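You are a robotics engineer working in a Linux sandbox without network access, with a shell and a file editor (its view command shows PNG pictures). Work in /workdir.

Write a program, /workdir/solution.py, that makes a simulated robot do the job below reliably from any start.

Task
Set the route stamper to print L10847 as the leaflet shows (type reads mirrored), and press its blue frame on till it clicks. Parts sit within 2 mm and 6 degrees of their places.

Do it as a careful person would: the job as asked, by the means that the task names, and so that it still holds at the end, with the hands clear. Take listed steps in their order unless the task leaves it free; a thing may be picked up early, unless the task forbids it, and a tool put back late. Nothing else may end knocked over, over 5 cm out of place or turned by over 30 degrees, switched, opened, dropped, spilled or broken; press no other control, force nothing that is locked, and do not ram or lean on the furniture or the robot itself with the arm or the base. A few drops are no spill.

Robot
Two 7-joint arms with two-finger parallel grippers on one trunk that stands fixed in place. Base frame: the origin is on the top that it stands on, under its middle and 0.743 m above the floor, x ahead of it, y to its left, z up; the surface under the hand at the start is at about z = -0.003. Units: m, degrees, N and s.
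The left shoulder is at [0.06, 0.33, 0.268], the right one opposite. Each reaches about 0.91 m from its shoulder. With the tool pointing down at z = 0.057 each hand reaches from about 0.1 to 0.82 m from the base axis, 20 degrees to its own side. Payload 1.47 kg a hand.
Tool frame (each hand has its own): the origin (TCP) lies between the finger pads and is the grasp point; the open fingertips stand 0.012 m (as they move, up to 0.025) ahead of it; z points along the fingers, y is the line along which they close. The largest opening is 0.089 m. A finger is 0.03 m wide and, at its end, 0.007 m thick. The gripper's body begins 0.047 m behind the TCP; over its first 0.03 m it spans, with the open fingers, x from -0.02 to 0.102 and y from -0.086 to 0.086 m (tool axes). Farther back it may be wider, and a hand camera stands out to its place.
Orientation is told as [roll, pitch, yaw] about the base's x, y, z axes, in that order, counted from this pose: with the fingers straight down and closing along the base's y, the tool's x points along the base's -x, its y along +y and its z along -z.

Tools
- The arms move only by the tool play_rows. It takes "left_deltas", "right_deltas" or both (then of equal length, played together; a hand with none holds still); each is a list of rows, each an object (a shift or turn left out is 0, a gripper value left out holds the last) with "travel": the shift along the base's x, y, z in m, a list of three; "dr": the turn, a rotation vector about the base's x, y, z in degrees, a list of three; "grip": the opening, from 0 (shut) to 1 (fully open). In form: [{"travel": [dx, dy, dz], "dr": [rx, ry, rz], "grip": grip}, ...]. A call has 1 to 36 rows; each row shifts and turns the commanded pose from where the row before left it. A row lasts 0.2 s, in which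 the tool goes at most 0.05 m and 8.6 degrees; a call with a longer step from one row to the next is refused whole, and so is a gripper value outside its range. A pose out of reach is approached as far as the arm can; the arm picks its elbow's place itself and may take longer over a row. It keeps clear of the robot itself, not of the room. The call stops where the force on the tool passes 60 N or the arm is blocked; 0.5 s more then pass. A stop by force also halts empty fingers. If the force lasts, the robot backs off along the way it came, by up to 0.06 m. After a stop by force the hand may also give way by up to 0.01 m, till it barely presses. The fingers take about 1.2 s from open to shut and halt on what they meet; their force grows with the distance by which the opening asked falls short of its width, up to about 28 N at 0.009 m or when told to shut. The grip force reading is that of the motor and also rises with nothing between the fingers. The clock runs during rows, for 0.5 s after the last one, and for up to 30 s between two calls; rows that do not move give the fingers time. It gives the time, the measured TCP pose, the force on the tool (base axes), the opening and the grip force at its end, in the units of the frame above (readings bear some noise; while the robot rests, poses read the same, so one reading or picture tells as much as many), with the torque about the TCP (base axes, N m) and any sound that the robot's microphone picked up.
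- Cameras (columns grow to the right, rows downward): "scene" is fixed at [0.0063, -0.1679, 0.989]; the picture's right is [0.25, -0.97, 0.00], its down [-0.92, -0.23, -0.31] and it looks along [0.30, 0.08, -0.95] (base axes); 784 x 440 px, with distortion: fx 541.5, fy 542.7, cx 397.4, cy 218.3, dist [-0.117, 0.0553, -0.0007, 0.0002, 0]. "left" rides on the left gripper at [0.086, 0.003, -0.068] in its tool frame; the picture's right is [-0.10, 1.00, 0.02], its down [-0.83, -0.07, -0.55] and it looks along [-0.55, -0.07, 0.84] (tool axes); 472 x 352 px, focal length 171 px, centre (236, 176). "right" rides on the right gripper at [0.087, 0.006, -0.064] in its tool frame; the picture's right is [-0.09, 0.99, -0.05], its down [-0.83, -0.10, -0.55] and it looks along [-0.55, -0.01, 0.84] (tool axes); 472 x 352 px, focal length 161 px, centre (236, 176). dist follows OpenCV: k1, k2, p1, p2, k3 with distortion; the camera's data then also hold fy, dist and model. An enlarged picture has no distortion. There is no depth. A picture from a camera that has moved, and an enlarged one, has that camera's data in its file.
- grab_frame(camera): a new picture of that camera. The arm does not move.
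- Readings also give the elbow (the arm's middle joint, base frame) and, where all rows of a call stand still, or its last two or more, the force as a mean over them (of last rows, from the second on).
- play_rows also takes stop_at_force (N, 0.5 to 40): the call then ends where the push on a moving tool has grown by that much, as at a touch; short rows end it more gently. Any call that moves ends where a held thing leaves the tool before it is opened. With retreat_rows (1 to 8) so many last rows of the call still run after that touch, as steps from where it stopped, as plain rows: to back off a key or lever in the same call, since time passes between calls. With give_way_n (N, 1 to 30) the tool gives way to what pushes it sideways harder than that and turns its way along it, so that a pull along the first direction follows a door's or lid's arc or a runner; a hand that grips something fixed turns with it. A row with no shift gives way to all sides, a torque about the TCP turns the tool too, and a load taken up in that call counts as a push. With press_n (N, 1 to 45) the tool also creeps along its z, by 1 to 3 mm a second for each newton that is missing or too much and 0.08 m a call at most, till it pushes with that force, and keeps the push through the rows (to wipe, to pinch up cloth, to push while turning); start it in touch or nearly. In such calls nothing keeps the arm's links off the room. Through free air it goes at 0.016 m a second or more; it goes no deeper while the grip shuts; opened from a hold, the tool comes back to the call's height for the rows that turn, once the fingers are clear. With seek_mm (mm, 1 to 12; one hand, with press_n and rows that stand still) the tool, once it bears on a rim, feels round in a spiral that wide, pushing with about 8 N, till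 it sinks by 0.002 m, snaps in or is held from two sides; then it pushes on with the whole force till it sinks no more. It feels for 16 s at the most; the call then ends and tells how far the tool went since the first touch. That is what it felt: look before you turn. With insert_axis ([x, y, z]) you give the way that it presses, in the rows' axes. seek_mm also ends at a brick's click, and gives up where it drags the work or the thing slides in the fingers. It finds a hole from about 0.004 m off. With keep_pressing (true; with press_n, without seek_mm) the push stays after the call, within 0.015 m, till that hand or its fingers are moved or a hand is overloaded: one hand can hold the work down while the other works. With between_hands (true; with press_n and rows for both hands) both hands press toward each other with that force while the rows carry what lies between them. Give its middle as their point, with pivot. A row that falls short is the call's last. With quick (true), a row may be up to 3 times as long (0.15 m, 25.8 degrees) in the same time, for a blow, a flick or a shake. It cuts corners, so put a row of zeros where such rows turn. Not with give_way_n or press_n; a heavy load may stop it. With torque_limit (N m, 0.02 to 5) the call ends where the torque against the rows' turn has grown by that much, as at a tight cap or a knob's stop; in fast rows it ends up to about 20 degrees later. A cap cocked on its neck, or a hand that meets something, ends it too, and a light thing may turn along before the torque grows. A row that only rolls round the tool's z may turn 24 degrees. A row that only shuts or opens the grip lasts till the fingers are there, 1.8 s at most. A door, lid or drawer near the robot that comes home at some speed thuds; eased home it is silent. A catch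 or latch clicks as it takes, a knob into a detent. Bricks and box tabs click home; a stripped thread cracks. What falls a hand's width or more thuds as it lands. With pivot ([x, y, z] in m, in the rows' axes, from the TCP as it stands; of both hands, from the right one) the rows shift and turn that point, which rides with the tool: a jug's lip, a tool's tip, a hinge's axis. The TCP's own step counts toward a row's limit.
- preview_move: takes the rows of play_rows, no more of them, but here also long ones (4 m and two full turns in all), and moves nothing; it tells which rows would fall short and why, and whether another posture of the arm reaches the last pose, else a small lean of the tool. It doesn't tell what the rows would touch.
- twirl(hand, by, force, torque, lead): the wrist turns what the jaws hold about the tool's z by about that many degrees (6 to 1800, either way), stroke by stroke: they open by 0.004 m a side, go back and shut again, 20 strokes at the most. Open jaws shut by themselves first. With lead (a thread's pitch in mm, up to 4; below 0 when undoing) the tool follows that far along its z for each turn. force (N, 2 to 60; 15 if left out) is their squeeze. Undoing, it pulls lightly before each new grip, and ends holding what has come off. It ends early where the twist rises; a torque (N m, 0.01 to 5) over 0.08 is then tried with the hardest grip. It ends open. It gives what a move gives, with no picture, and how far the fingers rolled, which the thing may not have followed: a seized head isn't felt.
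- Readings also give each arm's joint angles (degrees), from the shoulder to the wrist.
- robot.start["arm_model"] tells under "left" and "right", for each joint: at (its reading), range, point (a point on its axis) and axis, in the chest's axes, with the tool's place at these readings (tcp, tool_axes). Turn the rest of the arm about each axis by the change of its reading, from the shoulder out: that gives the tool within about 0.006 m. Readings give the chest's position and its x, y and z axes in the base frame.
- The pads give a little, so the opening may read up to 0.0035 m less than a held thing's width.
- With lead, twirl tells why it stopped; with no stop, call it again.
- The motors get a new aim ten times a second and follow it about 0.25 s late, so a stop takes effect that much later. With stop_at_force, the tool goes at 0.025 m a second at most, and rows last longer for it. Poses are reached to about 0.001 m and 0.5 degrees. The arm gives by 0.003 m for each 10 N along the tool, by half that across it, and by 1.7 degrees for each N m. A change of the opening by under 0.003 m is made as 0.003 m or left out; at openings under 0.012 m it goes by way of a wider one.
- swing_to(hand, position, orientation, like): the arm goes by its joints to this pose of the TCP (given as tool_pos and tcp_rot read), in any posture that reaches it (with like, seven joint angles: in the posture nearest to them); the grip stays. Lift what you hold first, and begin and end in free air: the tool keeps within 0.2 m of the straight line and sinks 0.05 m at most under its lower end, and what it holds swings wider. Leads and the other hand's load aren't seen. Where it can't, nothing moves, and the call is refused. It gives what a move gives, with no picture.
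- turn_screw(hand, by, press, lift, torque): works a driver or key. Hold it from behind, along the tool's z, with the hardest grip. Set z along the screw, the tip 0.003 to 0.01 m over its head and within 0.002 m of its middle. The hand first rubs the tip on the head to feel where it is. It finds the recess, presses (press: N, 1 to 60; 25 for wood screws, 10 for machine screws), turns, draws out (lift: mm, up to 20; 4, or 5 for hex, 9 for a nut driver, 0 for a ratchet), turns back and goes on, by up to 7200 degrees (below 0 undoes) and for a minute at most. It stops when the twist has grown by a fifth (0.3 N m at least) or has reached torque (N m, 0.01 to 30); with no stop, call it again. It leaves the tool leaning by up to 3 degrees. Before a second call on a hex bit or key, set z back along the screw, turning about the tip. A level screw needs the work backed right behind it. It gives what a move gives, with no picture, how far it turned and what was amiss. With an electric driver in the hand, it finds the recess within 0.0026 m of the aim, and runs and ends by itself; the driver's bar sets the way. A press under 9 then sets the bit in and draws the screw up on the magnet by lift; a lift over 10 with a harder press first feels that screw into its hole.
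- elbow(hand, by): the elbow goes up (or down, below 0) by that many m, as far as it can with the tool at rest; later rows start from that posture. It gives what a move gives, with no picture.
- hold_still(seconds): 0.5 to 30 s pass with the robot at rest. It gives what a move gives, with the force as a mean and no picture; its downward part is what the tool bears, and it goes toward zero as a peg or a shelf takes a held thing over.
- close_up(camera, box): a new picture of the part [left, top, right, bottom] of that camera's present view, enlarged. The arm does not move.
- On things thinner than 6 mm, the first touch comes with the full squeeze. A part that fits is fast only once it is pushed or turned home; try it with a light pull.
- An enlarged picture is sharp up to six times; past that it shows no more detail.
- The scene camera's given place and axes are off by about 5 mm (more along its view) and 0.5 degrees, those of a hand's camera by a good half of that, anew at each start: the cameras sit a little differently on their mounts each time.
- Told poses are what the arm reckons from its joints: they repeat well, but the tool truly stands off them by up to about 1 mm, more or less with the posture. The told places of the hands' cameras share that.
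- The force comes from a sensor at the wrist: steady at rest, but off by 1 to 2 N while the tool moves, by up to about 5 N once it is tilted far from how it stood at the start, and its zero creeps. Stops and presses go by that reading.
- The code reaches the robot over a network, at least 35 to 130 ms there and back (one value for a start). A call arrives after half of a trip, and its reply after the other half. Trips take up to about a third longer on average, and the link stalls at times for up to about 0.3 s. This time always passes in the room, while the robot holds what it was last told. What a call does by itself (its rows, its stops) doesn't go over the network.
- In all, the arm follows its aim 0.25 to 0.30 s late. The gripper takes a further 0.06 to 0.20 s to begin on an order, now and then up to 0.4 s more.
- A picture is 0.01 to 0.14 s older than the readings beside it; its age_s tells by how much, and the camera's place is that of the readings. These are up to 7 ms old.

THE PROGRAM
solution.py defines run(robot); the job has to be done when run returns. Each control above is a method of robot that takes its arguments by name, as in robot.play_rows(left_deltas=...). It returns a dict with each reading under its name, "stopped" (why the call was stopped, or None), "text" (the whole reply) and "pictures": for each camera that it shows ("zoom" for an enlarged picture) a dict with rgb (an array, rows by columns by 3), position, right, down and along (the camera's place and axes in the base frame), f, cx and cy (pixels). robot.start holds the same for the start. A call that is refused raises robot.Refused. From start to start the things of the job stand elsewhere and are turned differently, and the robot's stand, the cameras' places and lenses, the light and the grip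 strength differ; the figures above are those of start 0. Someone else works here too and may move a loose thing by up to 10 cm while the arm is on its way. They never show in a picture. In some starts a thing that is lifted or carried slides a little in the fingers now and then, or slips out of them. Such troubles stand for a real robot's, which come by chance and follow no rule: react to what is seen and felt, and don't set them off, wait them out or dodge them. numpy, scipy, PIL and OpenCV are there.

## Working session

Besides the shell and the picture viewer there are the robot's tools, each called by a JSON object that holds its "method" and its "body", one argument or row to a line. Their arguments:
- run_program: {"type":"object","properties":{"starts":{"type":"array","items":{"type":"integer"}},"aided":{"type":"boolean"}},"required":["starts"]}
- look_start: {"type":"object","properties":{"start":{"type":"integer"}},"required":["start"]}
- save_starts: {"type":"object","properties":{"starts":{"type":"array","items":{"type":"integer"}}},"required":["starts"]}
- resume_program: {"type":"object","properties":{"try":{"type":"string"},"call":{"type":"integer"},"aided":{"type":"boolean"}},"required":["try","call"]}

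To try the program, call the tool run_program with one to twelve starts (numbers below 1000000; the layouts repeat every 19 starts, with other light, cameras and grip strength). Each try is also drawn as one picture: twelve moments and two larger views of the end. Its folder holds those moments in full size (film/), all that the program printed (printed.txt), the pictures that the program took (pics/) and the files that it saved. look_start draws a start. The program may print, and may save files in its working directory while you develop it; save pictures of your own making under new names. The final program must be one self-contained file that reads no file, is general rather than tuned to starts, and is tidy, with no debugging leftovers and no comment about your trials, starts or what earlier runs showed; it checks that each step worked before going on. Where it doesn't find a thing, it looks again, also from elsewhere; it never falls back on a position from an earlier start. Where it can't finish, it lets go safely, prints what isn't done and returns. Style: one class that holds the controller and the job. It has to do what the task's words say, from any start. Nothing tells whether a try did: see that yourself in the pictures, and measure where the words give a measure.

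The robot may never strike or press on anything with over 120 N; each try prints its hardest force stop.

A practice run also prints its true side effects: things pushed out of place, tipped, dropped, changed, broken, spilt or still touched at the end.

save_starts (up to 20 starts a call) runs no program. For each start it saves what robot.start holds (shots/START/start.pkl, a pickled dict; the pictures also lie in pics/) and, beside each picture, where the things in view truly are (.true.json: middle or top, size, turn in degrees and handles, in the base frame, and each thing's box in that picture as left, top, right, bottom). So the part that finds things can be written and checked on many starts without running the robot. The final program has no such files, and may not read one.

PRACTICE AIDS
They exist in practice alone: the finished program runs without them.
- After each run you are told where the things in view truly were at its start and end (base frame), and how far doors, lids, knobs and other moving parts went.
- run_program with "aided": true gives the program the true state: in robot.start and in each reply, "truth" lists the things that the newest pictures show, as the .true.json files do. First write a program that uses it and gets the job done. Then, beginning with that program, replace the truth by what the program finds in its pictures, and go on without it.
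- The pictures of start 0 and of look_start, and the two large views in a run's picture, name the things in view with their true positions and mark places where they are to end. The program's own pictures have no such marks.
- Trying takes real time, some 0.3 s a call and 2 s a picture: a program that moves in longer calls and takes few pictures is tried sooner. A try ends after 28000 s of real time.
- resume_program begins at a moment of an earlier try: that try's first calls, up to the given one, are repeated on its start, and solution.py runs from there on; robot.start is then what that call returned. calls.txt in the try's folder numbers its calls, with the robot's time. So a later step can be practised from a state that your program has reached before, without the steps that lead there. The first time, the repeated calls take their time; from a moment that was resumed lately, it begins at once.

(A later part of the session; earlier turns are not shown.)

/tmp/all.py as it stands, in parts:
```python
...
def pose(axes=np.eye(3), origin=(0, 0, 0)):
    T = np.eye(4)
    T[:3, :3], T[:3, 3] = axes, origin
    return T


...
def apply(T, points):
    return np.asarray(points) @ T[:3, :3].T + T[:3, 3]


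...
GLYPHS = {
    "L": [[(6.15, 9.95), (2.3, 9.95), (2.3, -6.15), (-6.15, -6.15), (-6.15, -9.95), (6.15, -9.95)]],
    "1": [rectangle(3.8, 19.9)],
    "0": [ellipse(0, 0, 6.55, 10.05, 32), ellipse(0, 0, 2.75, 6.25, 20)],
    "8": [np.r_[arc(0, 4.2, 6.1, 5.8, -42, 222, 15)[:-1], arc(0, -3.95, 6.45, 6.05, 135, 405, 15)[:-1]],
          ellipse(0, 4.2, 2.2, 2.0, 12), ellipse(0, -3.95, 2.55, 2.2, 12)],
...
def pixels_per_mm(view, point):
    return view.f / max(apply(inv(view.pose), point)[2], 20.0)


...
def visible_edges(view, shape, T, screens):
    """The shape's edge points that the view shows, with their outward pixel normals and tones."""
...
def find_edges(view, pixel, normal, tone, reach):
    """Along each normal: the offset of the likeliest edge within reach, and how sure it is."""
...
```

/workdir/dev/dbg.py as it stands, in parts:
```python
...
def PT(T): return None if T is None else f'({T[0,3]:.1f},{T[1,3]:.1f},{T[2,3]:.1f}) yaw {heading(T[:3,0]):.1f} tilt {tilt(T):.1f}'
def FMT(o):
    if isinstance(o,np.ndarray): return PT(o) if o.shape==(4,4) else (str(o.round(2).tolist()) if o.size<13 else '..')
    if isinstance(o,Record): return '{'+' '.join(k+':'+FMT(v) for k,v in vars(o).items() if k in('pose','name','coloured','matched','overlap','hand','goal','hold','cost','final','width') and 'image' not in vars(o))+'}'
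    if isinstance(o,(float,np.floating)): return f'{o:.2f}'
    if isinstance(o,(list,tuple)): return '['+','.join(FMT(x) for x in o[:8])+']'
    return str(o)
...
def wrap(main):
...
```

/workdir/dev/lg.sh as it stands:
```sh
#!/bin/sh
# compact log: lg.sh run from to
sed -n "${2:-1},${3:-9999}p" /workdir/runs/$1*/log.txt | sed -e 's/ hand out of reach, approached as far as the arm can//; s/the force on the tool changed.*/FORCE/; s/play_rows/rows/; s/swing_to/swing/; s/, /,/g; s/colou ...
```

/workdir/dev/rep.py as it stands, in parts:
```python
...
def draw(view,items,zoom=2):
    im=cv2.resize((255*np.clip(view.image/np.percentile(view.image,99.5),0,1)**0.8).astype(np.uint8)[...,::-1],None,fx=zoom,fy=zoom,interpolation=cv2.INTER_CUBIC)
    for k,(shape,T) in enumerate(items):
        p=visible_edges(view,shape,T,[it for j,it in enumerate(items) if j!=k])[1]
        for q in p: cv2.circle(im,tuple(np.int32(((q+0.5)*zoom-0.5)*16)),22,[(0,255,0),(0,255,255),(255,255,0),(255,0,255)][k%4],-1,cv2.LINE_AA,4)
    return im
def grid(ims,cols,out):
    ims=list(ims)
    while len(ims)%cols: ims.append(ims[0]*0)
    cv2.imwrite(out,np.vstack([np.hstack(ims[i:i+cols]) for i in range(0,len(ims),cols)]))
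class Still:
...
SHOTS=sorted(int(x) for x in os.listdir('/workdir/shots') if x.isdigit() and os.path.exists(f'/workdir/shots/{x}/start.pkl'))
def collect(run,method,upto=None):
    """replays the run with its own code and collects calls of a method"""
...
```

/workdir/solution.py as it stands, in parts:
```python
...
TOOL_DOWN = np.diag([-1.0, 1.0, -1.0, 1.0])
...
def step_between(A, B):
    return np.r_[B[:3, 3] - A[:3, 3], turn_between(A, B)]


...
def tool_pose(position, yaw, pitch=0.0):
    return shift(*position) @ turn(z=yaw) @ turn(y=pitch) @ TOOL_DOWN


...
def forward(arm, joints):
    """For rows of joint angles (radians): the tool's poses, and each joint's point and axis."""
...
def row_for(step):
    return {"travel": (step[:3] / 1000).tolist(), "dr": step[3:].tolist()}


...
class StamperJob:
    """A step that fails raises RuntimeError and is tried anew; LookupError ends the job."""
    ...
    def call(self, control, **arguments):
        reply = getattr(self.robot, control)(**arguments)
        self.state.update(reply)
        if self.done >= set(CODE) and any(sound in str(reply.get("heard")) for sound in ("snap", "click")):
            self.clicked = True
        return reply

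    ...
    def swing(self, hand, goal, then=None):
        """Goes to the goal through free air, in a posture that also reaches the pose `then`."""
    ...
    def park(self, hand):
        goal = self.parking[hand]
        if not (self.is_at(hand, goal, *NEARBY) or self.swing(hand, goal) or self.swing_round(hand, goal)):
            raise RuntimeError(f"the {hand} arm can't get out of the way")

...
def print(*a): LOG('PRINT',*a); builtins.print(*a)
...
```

```bash
cd /workdir && cat > dev/f.sh <<'EOF'
#!/bin/sh
# f.sh run before after [nth setback]
n=$(grep -n "PRINT S" /workdir/runs/$1/log.txt | sed -n ${4:-1}p | cut -d: -f1); echo "== $1 $n"
W=400 /workdir/dev/lg.sh $1 $((n-$2)) $((n+$3)) | grep -v "${X:-^fit\|^read_b}" | sed 's/ F \[[^]]*\] w/ w/; s/it found no way there; nothing moved//' | cut -c1-${W:-150} | uniq -c | sed 's/^ *1 //'
EOF
chmod +x dev/f.sh; dev/f.sh 027_start20 32 -11; X=zzz dev/f.sh 027_start18 62 0 | head -40; dev/f.sh 027_start21 16 6
```

```text
== 027_start20 102
 [77] rows left 64.8 [0.3155,0.1473,0.0484] [0.0,0.1,-93.3] [13,-8,24,160,7,27,117] w 0.0266 
 [78] rows left 66.4 [0.3142,0.1475,0.1087] [0.0,0.1,-93.2] [15,-21,22,158,11,42,114] w 0.0266 
 [79] rows left 70.3 [0.166,-0.1786,0.108] [0.1,0.2,-176.9] [41,23,40,115,-20,49,95] w 0.0266 ['left: row 16 (row 16: the arm would meet the other arm
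glide left -> False
 [80] rows left 71.6 [0.1657,-0.1781,0.1481] [0.0,0.1,-176.8] [39,19,42,112,-15,54,92] w 0.0266 ['left: row 3 (row 3: the arm would meet the other arm
REFUSED swing 
 [82] rows left 72.6 [0.1654,-0.1782,0.148] [0.0,0.1,-176.9] [39,19,42,112,-16,54,92] w 0.0266 ['left: row 1 (row 1: the arm would meet the other arm;
REFUSED swing 
 [84] rows left 73.6 [0.1654,-0.1782,0.148] [0.0,0.1,-176.9] [39,19,42,112,-16,54,92] w 0.0266 ['left: row 1 (row 1: the arm would meet the other arm;
REFUSED swing 
 [86] rows left 74.6 [0.1655,-0.1782,0.148] [0.0,0.1,-176.9] [39,19,42,112,-16,54,92] w 0.0266 ['left: row 1 (row 1: the arm would meet the other arm;
REFUSED swing 
 [88] rows left 75.6 [0.1655,-0.1782,0.148] [0.0,0.1,-176.9] [39,19,42,112,-16,54,92] w 0.0266 ['left: row 1 (row 1: the arm would meet the other arm;
REFUSED swing 
 [90] rows left 76.6 [0.1654,-0.1782,0.148] [0.0,0.1,-176.9] [39,19,42,112,-16,54,92] w 0.0266 ['left: row 1 (row 1: the arm would meet the other arm;
REFUSED swing 
 [92] rows left 77.6 [0.1654,-0.1782,0.148] [0.0,0.1,-176.9] [39,19,42,112,-16,54,92] w 0.0266 ['left: row 1 (row 1: the arm would meet the other arm;
 [93] swing left 79.2 [0.163,-0.1821,0.3253] [-0.1,-0.1,-178.0] [76,9,3,90,0,81,81] w 0.0266 
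 [95] rows left 81.8 [0.1631,-0.1819,0.2853] [0.0,-0.1,-177.9] [76,9,3,97,0,74,81] w 0.0266 ['left: row 2 (row 2: the arm would meet the other arm; sh
 [96] swing left 84.5 [0.33,0.1656,0.3196] [0.0,0.3,148.6] [5,-35,19,131,11,82,-12] w 0.0266 
REFUSED swing 
== 027_start18 483
glide right -> True
spot_body right -> (196.5,-7.1,30.6) yaw -12.3 tilt 0.0
 [274] swing right 324.5 [0.2899,-0.56,0.3301] [0.1,0.0,-140.1] [-42,-30,-2,128,-1,82,-84] w 0.0312 
 [276] rows left 332.0 [0.1816,-0.0722,0.088] [0.0,0.0,-12.4] [49,4,24,138,-3,38,-117] w 0.048 
glide left -> True
 [278] rows left 334.4 [0.2107,0.0577,0.0883] [0.0,0.0,-12.3] [46,-17,17,160,8,37,-137] w 0.048 
glide left -> True
fit frame -> {(210.7,57.9,63.2) yaw 167.6 tilt 0.2 c:0.90 m:0.90}
 load [0.07,-0.01,-24.77] [-0.07,-0.2,-0.02]
fit body -> {(197.0,-7.8,31.2) yaw -12.3 tilt 0.0 c:0.52 m:0.57}
forget body -> None
view_seat -> False
 [281] rows left 336.0 [0.2107,0.0583,0.1467] [0.0,0.0,-12.3] [46,-26,15,155,8,50,-138] w 0.048 
 [282] swing left 338.4 [0.3303,0.2506,0.5602] [0.1,0.0,89.9] [16,-19,0,78,0,122,-74] w 0.048 
 [284] rows right 345.7 [0.2173,-0.0067,0.2599] [0.2,8.1,-3.0] [12,-26,40,130,24,77,-135] w 0.0312 
glide right -> True
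spot_body right -> None
 [289] rows right 353.8 [0.2569,-0.0651,0.2455] [-0.1,-17.0,137.2] [-36,-60,53,136,55,103,42] w 0.0312 
glide right -> True
spot_body right -> None
 [294] swing right 357.6 [0.2302,0.0694,0.2462] [-0.1,-16.9,-112.8] [66,6,1,104,0,86,0] w 0.0312 
spot_body right -> None
glide right -> False
 [300] swing right 362.4 [0.3302,-0.1653,0.32] [-0.1,-0.1,-148.6] [5,-34,19,131,11,82,-12] w 0.0312 
 [302] swing right 367.6 [0.1384,-0.0677,0.2462] [0.1,-16.9,47.1] [58,-59,18,160,10,61,-161] w 0.0312 
spot_body right -> None
 [307] rows right 373.1 [0.3198,-0.0974,0.26] [-0.2,7.9,-24.9] [26,-22,10,132,11,74,-124] w 0.0312 
glide right -> True
spot_body right -> None
 [310] rows right 377.0 [0.3103,-0.3178,0.2597] [0.0,7.8,-62.9] [6,-43,-7,147,2,79,-117] w 0.0312 
glide right -> True
spot_body right -> None
 [315] rows right 383.1 [0.3211,0.1386,0.2599] [0.1,7.8,-7.0] [36,16,25,93,1,75,-112] w 0.0312 
glide right -> True
spot_body right -> None
 [320] rows right 386.4 [0.2105,0.1932,0.2597] [0.1,7.8,5.7] [44,18,32,91,-2,76,-110] w 0.0312 
glide right -> True
spot_body right -> None
 [325] rows right 395.5 [0.3342,-0.1668,0.2461] [0.0,-17.0,114.9] [7,-31,11,142,23,72,73] w 0.0312 
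== 027_start21 418
spot_frame right -> (204.1,-381.8,8.1) yaw -101.1 tilt 0.0
 [257] swing right 262.4 [0.2897,-0.5602,0.33] [0.1,-0.1,-140.1] [-42,-30,-2,128,-1,82,-84] w 0.0888 
plan frame -> {hold:(-50.4,0.0,26.1) yaw 0.0 tilt 166.0 width:50.19 cost:8.52 hand:left name:frame}
 [260] swing left 269.5 [0.2147,-0.3319,0.1454] [0.0,13.9,78.8] [74,36,2,83,6,48,-30] w 0.0323 
 [261] rows left 272.2 [0.2137,-0.3326,0.0882] [0.0,13.8,78.7] [69,41,8,86,1,41,-27] w 0.0323 
plan frame -> {hold:(-50.4,0.0,26.1) yaw 0.0 tilt 166.0 width:50.19 cost:7.02 hand:left name:frame}
is_seated frame -> False
 [265] rows left 277.4 [0.2137,-0.3325,0.0881] [0.0,13.8,78.7] [69,41,8,86,1,41,-27] w 0.0611 
 [266] rows left 278.7 [0.2133,-0.3329,0.0839] [0.0,13.8,78.7] [67,42,11,86,-2,40,-26] w 0.0611 
 [267] rows left 281.9 [0.2133,-0.3327,0.0411] [0.0,13.8,78.7] [63,47,16,86,-8,36,-22] w 0.0611 ["left: row 13 (row 13: the arm would meet the robot's
forget frame -> None
PRINT Setback with the frame: the fingers met something.
 [268] rows left 283.2 [0.2134,-0.3327,0.0834] [0.0,13.8,78.7] [60,43,20,86,-11,41,-20] w 0.0611 
 [269] rows left 284.5 [0.2131,-0.333,0.1402] [0.0,13.8,78.8] [60,39,21,83,-10,48,-21] w 0.0611 
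 [270] swing left 286.8 [0.3297,0.2501,0.5603] [0.0,0.1,89.9] [17,-19,0,78,0,122,-74] w 0.0611 
 [271] swing right 288.6 [0.2064,-0.4047,0.2615] [0.2,8.0,-89.8] [-35,-63,-1,155,6,93,-126] w 0.0888 
```

```bash
cd /workdir && python3 - <<'EOF'
exec(open('/workdir/dev/rep.py').read())
print(sorted({tuple(np.round(Still(n).start['pictures']['scene']['position'],1).tolist()) for n in SHOTS}))
j=StamperJob(Still(0))
for q in ((-45,0,0,95,0,85,-80),(-70,0,0,125,0,55,-80),(-90,-5,0,135,0,50,-80),(-16,-19,0,78,0,122,-80),(-120,-5,0,135,0,50,-80),(-25,-5,0,70,0,115,-80),(-60,-5,0,70,0,115,-80)):
    print(q,PT(forward(j.arms['right'],np.radians([q]))[0][0]))
EOF
cat > dev/t_probe.py <<'EOF'
def main(robot):
    J=StamperJob(robot); J.park('left'); J.park('right')
    J.swing('left',tool_pose((300,0,200),150))
    for q in (None,(-45,0,0,95,0,85,-80),(-70,0,0,125,0,55,-80),(-90,-5,0,135,0,50,-80),(-120,-5,0,135,0,50,-80),(-90,-5,0,135,0,50,-80),(-60,-5,0,70,0,115,-80),(-25,-5,0,70,0,115,-80)):
        if q:
            end=forward(J.arms['right'],np.radians([q]))[0][0]
            angles = Rotation.from_matrix((end @ TOOL_DOWN)[:3, :3]).as_euler("xyz", degrees=True)
            try: J.call("swing_to", hand='right', position=(end[:3, 3] / 1000).tolist(), orientation=angles.tolist(), like=list(q))
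            except robot.Refused as e: print(q,e); continue
        out=[]
        for x,y in ((130,-150),(130,-190),(164,-182),(164,-230),(200,-230),(215,-330),(240,-390)):
            s=''
            for z in (45,110):
              for yaw in (0,90,180):
                step = step_between(J.aims['left'], tool_pose((x,y,z),yaw))
                v=robot.preview_move(left_deltas=[{**row_for(step),'grip':0.45}])['text']
                s+='+' if 'fall short' not in v else 'o' if 'another posture' in v else '-'
            out.append(s)
        print(q,*out)
run=wrap(main)
EOF
cat src/*.py dev/dbg.py dev/t_probe.py > solution.py
```

```text
[(-0.1, -0.2, 1.0), (-0.1, -0.1, 1.0), (-0.1, -0.0, 0.8), (-0.1, 0.1, 1.0), (-0.0, -1.2, 0.5), (-0.0, -0.9, 0.4), (0.0, -0.2, 1.0), (0.0, -0.1, 1.0), (-0.0, -0.1, 1.1), (-0.0, -0.0, 1.0), (0.0, 0.1, 1.0), (0.0, 0.2, 0.9), (0.1, -0.9, 0.3), (0.1, -0.9, 0.5), (0.1, -0.0, 1.0), (0.1, 0.2, 1.0), (0.1, 0.4, 0.9), (0.2, -0.9, 0.4)]
(-45, 0, 0, 95, 0, 85, -80) (397.1,-667.1,361.5) yaw 35.0 tilt 180.0
(-70, 0, 0, 125, 0, 55, -80) (215.3,-756.4,181.2) yaw 10.0 tilt 180.0
(-90, -5, 0, 135, 0, 50, -80) (60.1,-745.1,156.8) yaw -10.0 tilt 180.0
(-16, -19, 0, 78, 0, 122, -80) (329.0,-407.2,556.8) yaw 64.0 tilt 179.0
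(-120, -5, 0, 135, 0, 50, -80) (-147.4,-689.5,156.8) yaw -40.0 tilt 180.0
(-25, -5, 0, 70, 0, 115, -80) (405.0,-490.9,532.6) yaw 55.0 tilt 180.0
(-60, -5, 0, 70, 0, 115, -80) (250.4,-659.7,532.6) yaw 20.0 tilt 180.0
```

{"method": "run_program", "body": {
  "starts": [20],
  "aided": true
}}

```text
start 20: the program ran to its end; ended at 59 s after 348 calls; force stops 0; side effects: none; picture: runs/028_start20/film.png
truly, at the start (base frame, m): route stamper body middle [0.218, -0.18, 0.023], turned 2.0 degrees; figure four type block middle [0.267, 0.131, 0.023], turned -63.0 degrees; figure zero type block middle [0.201, 0.117, 0.023], turned -178.0 degrees; figure seven type block middle [0.357, 0.116, 0.023], turned -137.0 degrees; figure one type block middle [0.199, 0.168, 0.02], turned -13.0 degrees; letter l type block middle [0.315, 0.142, 0.023], turned -93.0 degrees; figure eight type block middle [0.348, -0.019, 0.023], turned 27.0 degrees; blue locking frame middle [0.236, -0.411, 0.017], turned 163.0 degrees; figure three type block middle [0.353, 0.07, 0.023], turned -87.0 degrees; route stamper leaflet middle [0.512, -0.172, 0.131], turned -91.0 degrees; type board middle [0.281, 0.066, 0.003], turned -87.0 degrees; figure six type block middle [0.284, 0.009, 0.023], turned -90.0 degrees; letter h type block middle [0.209, 0.062, 0.023], turned -87.0 degrees; frame rest middle [0.22, -0.422, 0.007], turned -90.0 degrees
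truly, at the end (base frame, m): route stamper body middle [0.218, -0.18, 0.023], turned 2.0 degrees; figure four type block middle [0.267, 0.131, 0.023], turned -63.0 degrees; figure zero type block middle [0.201, 0.117, 0.023], turned -178.0 degrees; figure seven type block middle [0.357, 0.116, 0.023], turned -137.0 degrees; figure one type block middle [0.199, 0.168, 0.02], turned -13.0 degrees; letter l type block middle [0.315, 0.142, 0.023], turned -93.0 degrees; figure eight type block middle [0.348, -0.019, 0.023], turned 27.0 degrees; blue locking frame middle [0.236, -0.411, 0.017], turned 163.0 degrees; figure six type block middle [0.284, 0.009, 0.023], turned -90.0 degrees; figure three type block middle [0.353, 0.07, 0.023], turned -87.0 degrees; type board middle [0.281, 0.066, 0.003], turned -87.0 degrees; letter h type block middle [0.209, 0.062, 0.023], turned -87.0 degrees; route stamper leaflet middle [0.512, -0.172, 0.131], turned -91.0 degrees
None ++++++ ------ +++++- ------ +++--- ----++ ------
(-45, 0, 0, 95, 0, 85, -80) ++++++ ------ +++++- ------ ------ ------ ------
(-70, 0, 0, 125, 0, 55, -80) ++++++ ------ +++++- ------ ------ ------ ------
(-90, -5, 0, 135, 0, 50, -80) ++++++ +-++++ ++++++ +++--- ++++++ ------ ------
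(-120, -5, 0, 135, 0, 50, -80) ++++++ +-++++ ++++++ ++++++ ++++++ ------ ------
(-90, -5, 0, 135, 0, 50, -80) ++++++ +-++++ ++++++ +++--- ++++++ ------ ------
(-60, -5, 0, 70, 0, 115, -80) ++++++ +-++++ ++++++ ------ ------ ------ ------
(-25, -5, 0, 70, 0, 115, -80) ++++++ ------ ++++++ ------ ++++++ --+-++ ------
```

```bash
cd /workdir && cat > /tmp/t1.py <<'EOF'
exec(open('/workdir/dev/rep.py').read())
cs=collect('027_start36','read_lying',240)
ims=[]
for c in cs:
    v,b=c.a[:2]; print(c.i,b.point.round(),v.pose[:3,3].round(), b.area,[n for n in GLYPHS if n not in c.things],FMT(c.out))
    im=draw(v,[],1); cv2.circle(im,tuple(np.int32(b.centre)),4,(0,255,0),1); ims.append(cv2.resize(im,None,fx=.7,fy=.7))
grid(ims[:12],4,'/tmp/a.png')
pickle.dump([(c.a[0].__dict__,c.a[1].__dict__,c.job.table,c.job.scale) for c in cs],open('/tmp/l36.pkl','wb'))
cs=[c for c in collect('027_start18','look_at_part',303) if c.a[1]=='body' and c.i>270]
ims=[draw(c.out,[(c.job.shapes['body'],c.a[2])],1) for c in cs]
print([c.i for c in cs])
grid(ims[:6],3,'/tmp/b.png')
EOF
python3 /tmp/t1.py
```

```text
29 [232.  63.  26.] [251. 109. 341.] 1922 ['L', '1', '0', '8', '4', '7', '6', '3', 'H'] None
44 [ 476. -459.   26.] [313. 169. 160.] 1363 ['8', '4'] None
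44 [ 516. -563.   26.] [313. 169. 160.] 198 ['8', '4'] None
44 [ 442. -488.   26.] [313. 169. 160.] 281 ['8', '4'] None
44 [ 534. -572.   26.] [313. 169. 160.] 204 ['8', '4'] None
44 [ 521. -565.   26.] [313. 169. 160.] 60 ['8', '4'] None
44 [ 507. -560.   26.] [313. 169. 160.] 98 ['8', '4'] None
44 [ 499. -553.   26.] [313. 169. 160.] 63 ['8', '4'] None
44 [ 490. -585.   26.] [313. 169. 160.] 84 ['8', '4'] None
45 [ 491. -443.   26.] [313. 169. 160.] 94 ['8', '4'] None
45 [ 475. -461.   26.] [313. 169. 160.] 1258 ['8', '4'] None
45 [ 521. -560.   26.] [313. 169. 160.] 695 ['8', '4'] None
45 [ 401. -445.   26.] [313. 169. 160.] 918 ['8', '4'] None
45 [ 443. -482.   26.] [313. 169. 160.] 222 ['8', '4'] None
45 [ 501. -552.   26.] [313. 169. 160.] 194 ['8', '4'] None
45 [ 490. -584.   26.] [313. 169. 160.] 55 ['8', '4'] None
54 [304. 106.  26.] [159. -28. 152.] 646 ['8', '4'] None
147 [246. 252.  26.] [360. 320. 286.] 1107 ['8', '4'] None
148 [232. 164.  26.] [360. 320. 286.] 531 ['8', '4'] None
149 [ 491. -466.   26.] [360. 320. 286.] 206 ['8', '4'] None
149 [ 480. -494.   26.] [360. 320. 286.] 125 ['8', '4'] None
149 [ 406. -478.   26.] [360. 320. 286.] 192 ['8', '4'] None
149 [ 448. -492.   26.] [360. 320. 286.] 30 ['8', '4'] None
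149 [ 504. -543.   26.] [360. 320. 286.] 173 ['8', '4'] None
158 [212. 151.  26.] [154. 154. 160.] 3942 ['8', '4'] None
175 [  6. 202.  26.] [274. 121. 160.] 2530 ['8', '4'] None
184 [206. 144.  26.] [111. 105. 160.] 2548 ['8', '4'] None
193 [243. 252.  26.] [287. 287. 160.] 2250 ['8', '4'] None
194 [231. 169.  26.] [287. 287. 160.] 2314 ['8', '4'] None
195 [ 550. -447.   26.] [287. 287. 160.] 245 ['8', '4'] None
195 [ 547. -470.   26.] [287. 287. 160.] 84 ['8', '4'] None
195 [ 536. -476.   26.] [287. 287. 160.] 120 ['8', '4'] None
195 [ 473. -449.   26.] [287. 287. 160.] 595 ['8', '4'] None
195 [ 396. -427.   26.] [287. 287. 160.] 510 ['8', '4'] None
195 [ 445. -464.   26.] [287. 287. 160.] 40 ['8', '4'] None
195 [ 512. -522.   26.] [287. 287. 160.] 38 ['8', '4'] None
195 [ 440. -480.   26.] [287. 287. 160.] 91 ['8', '4'] None
195 [ 501. -553.   26.] [287. 287. 160.] 74 ['8', '4'] None
195 [ 514. -563.   26.] [287. 287. 160.] 66 ['8', '4'] None
195 [ 521. -564.   26.] [287. 287. 160.] 39 ['8', '4'] None
195 [ 537. -579.   26.] [287. 287. 160.] 38 ['8', '4'] None
[271, 272, 276, 278, 285, 286, 287, 290, 291, 292, 296, 297, 298]
```

View /tmp/a.png

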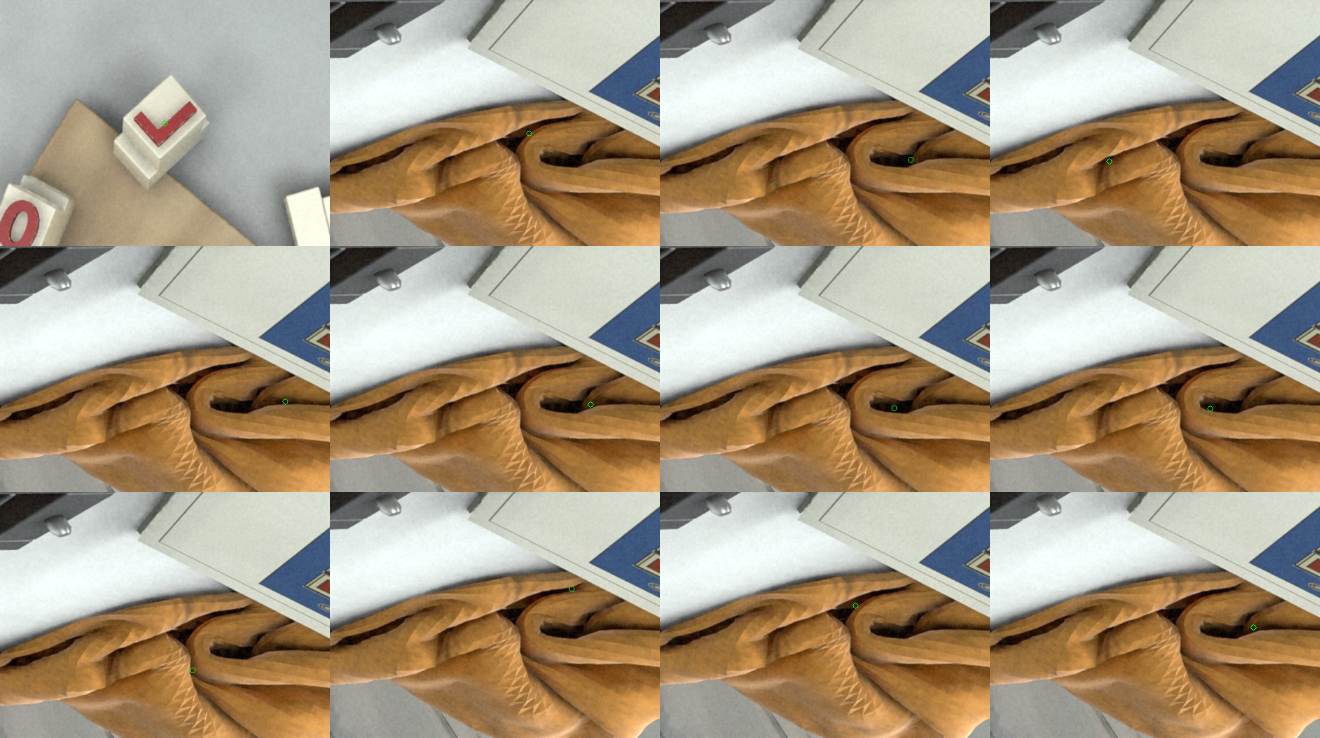

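View /tmp/b.png

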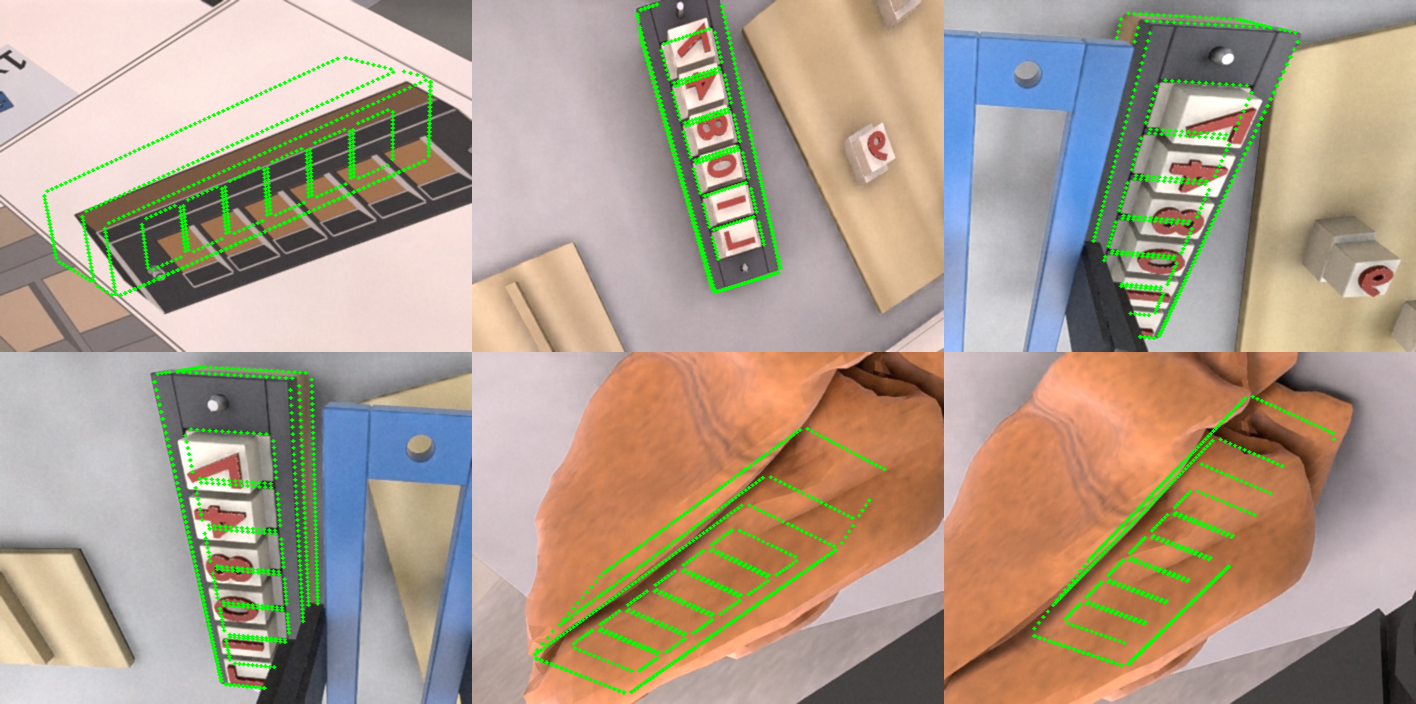

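```bash
cd /workdir && cat >> dev/rep.py <<'EOF'
def drawm(view,shape,T,screens=(),zoom=1.5,reach=1):
    im=draw(view,[],zoom); point,pixel,normal,tone=visible_edges(view,shape,T,screens)
    d=pixels_per_mm(view,apply(T,point.mean(0))); off,sure=find_edges(view,pixel,normal,tone,max(2,reach*d)); tol=max(.7,.4*reach*d)
    for q,o,s,t in zip(pixel,off,sure,tone):
        col=(0,0,255) if s<.15 else (0,255,255) if abs(o)>tol else (0,255,0)
        cv2.circle(im,tuple(np.int32(((q+0.5)*zoom-0.5)*16)),36 if t.any() else 18,col,-1,cv2.LINE_AA,4)
    return im
EOF
cat > /tmp/t1.py <<'EOF'
exec(open('/workdir/dev/rep.py').read())
cs=[c for c in collect('027_start18','fit_part',283) if c.a[1]=='body']
print([(c.i,round(c.out.coloured,2),round(c.out.matched,2)) for c in cs],cs[0].job.scale*172,cs[0].job.table)
c=cs[-1]; j=c.job
scr=[(j.shapes[n],T) for n,T in c.things.items() if n!='body']
grid([drawm(v,j.shapes['body'],c.out.pose,scr) for v in c.a[0]],2,'/tmp/a.png')
EOF
python3 /tmp/t1.py | sed 's/np.float64//g'; grep -h "^fit_part body" runs/02[567]*/log.txt | sed 's/.*coloured://; s/ matched:/ /; s/}//' | sort -n | head -20 | tr '\n' ';'
```

```text
[(53, (0.99), (0.97)), (57, (0.99), (0.98)), (83, (1.0), (0.96)), (87, (1.0), (0.98)), (113, (0.81), (0.89)), (117, (0.8), (0.9)), (142, (0.98), (0.93)), (146, (0.99), (0.94)), (170, (0.98), (0.91)), (174, (1.0), (0.89)), (201, (0.99), (0.88)), (205, (1.0), (0.89)), (215, (1.0), (0.88)), (243, (0.54), (0.57)), (280, (0.52), (0.57))] 159.23543592736334 -3.578876322919431
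0.52 0.57;0.54 0.57;0.60 0.62;0.70 0.69;0.71 0.68;0.73 0.63;0.73 0.67;0.73 0.69;0.73 0.73;0.75 0.70;0.75 0.83;0.75 0.83;0.75 0.84;0.76 0.81;0.76 0.82;0.77 0.83;0.77 0.84;0.77 0.84;0.77 0.86;0.78 0.86;
```

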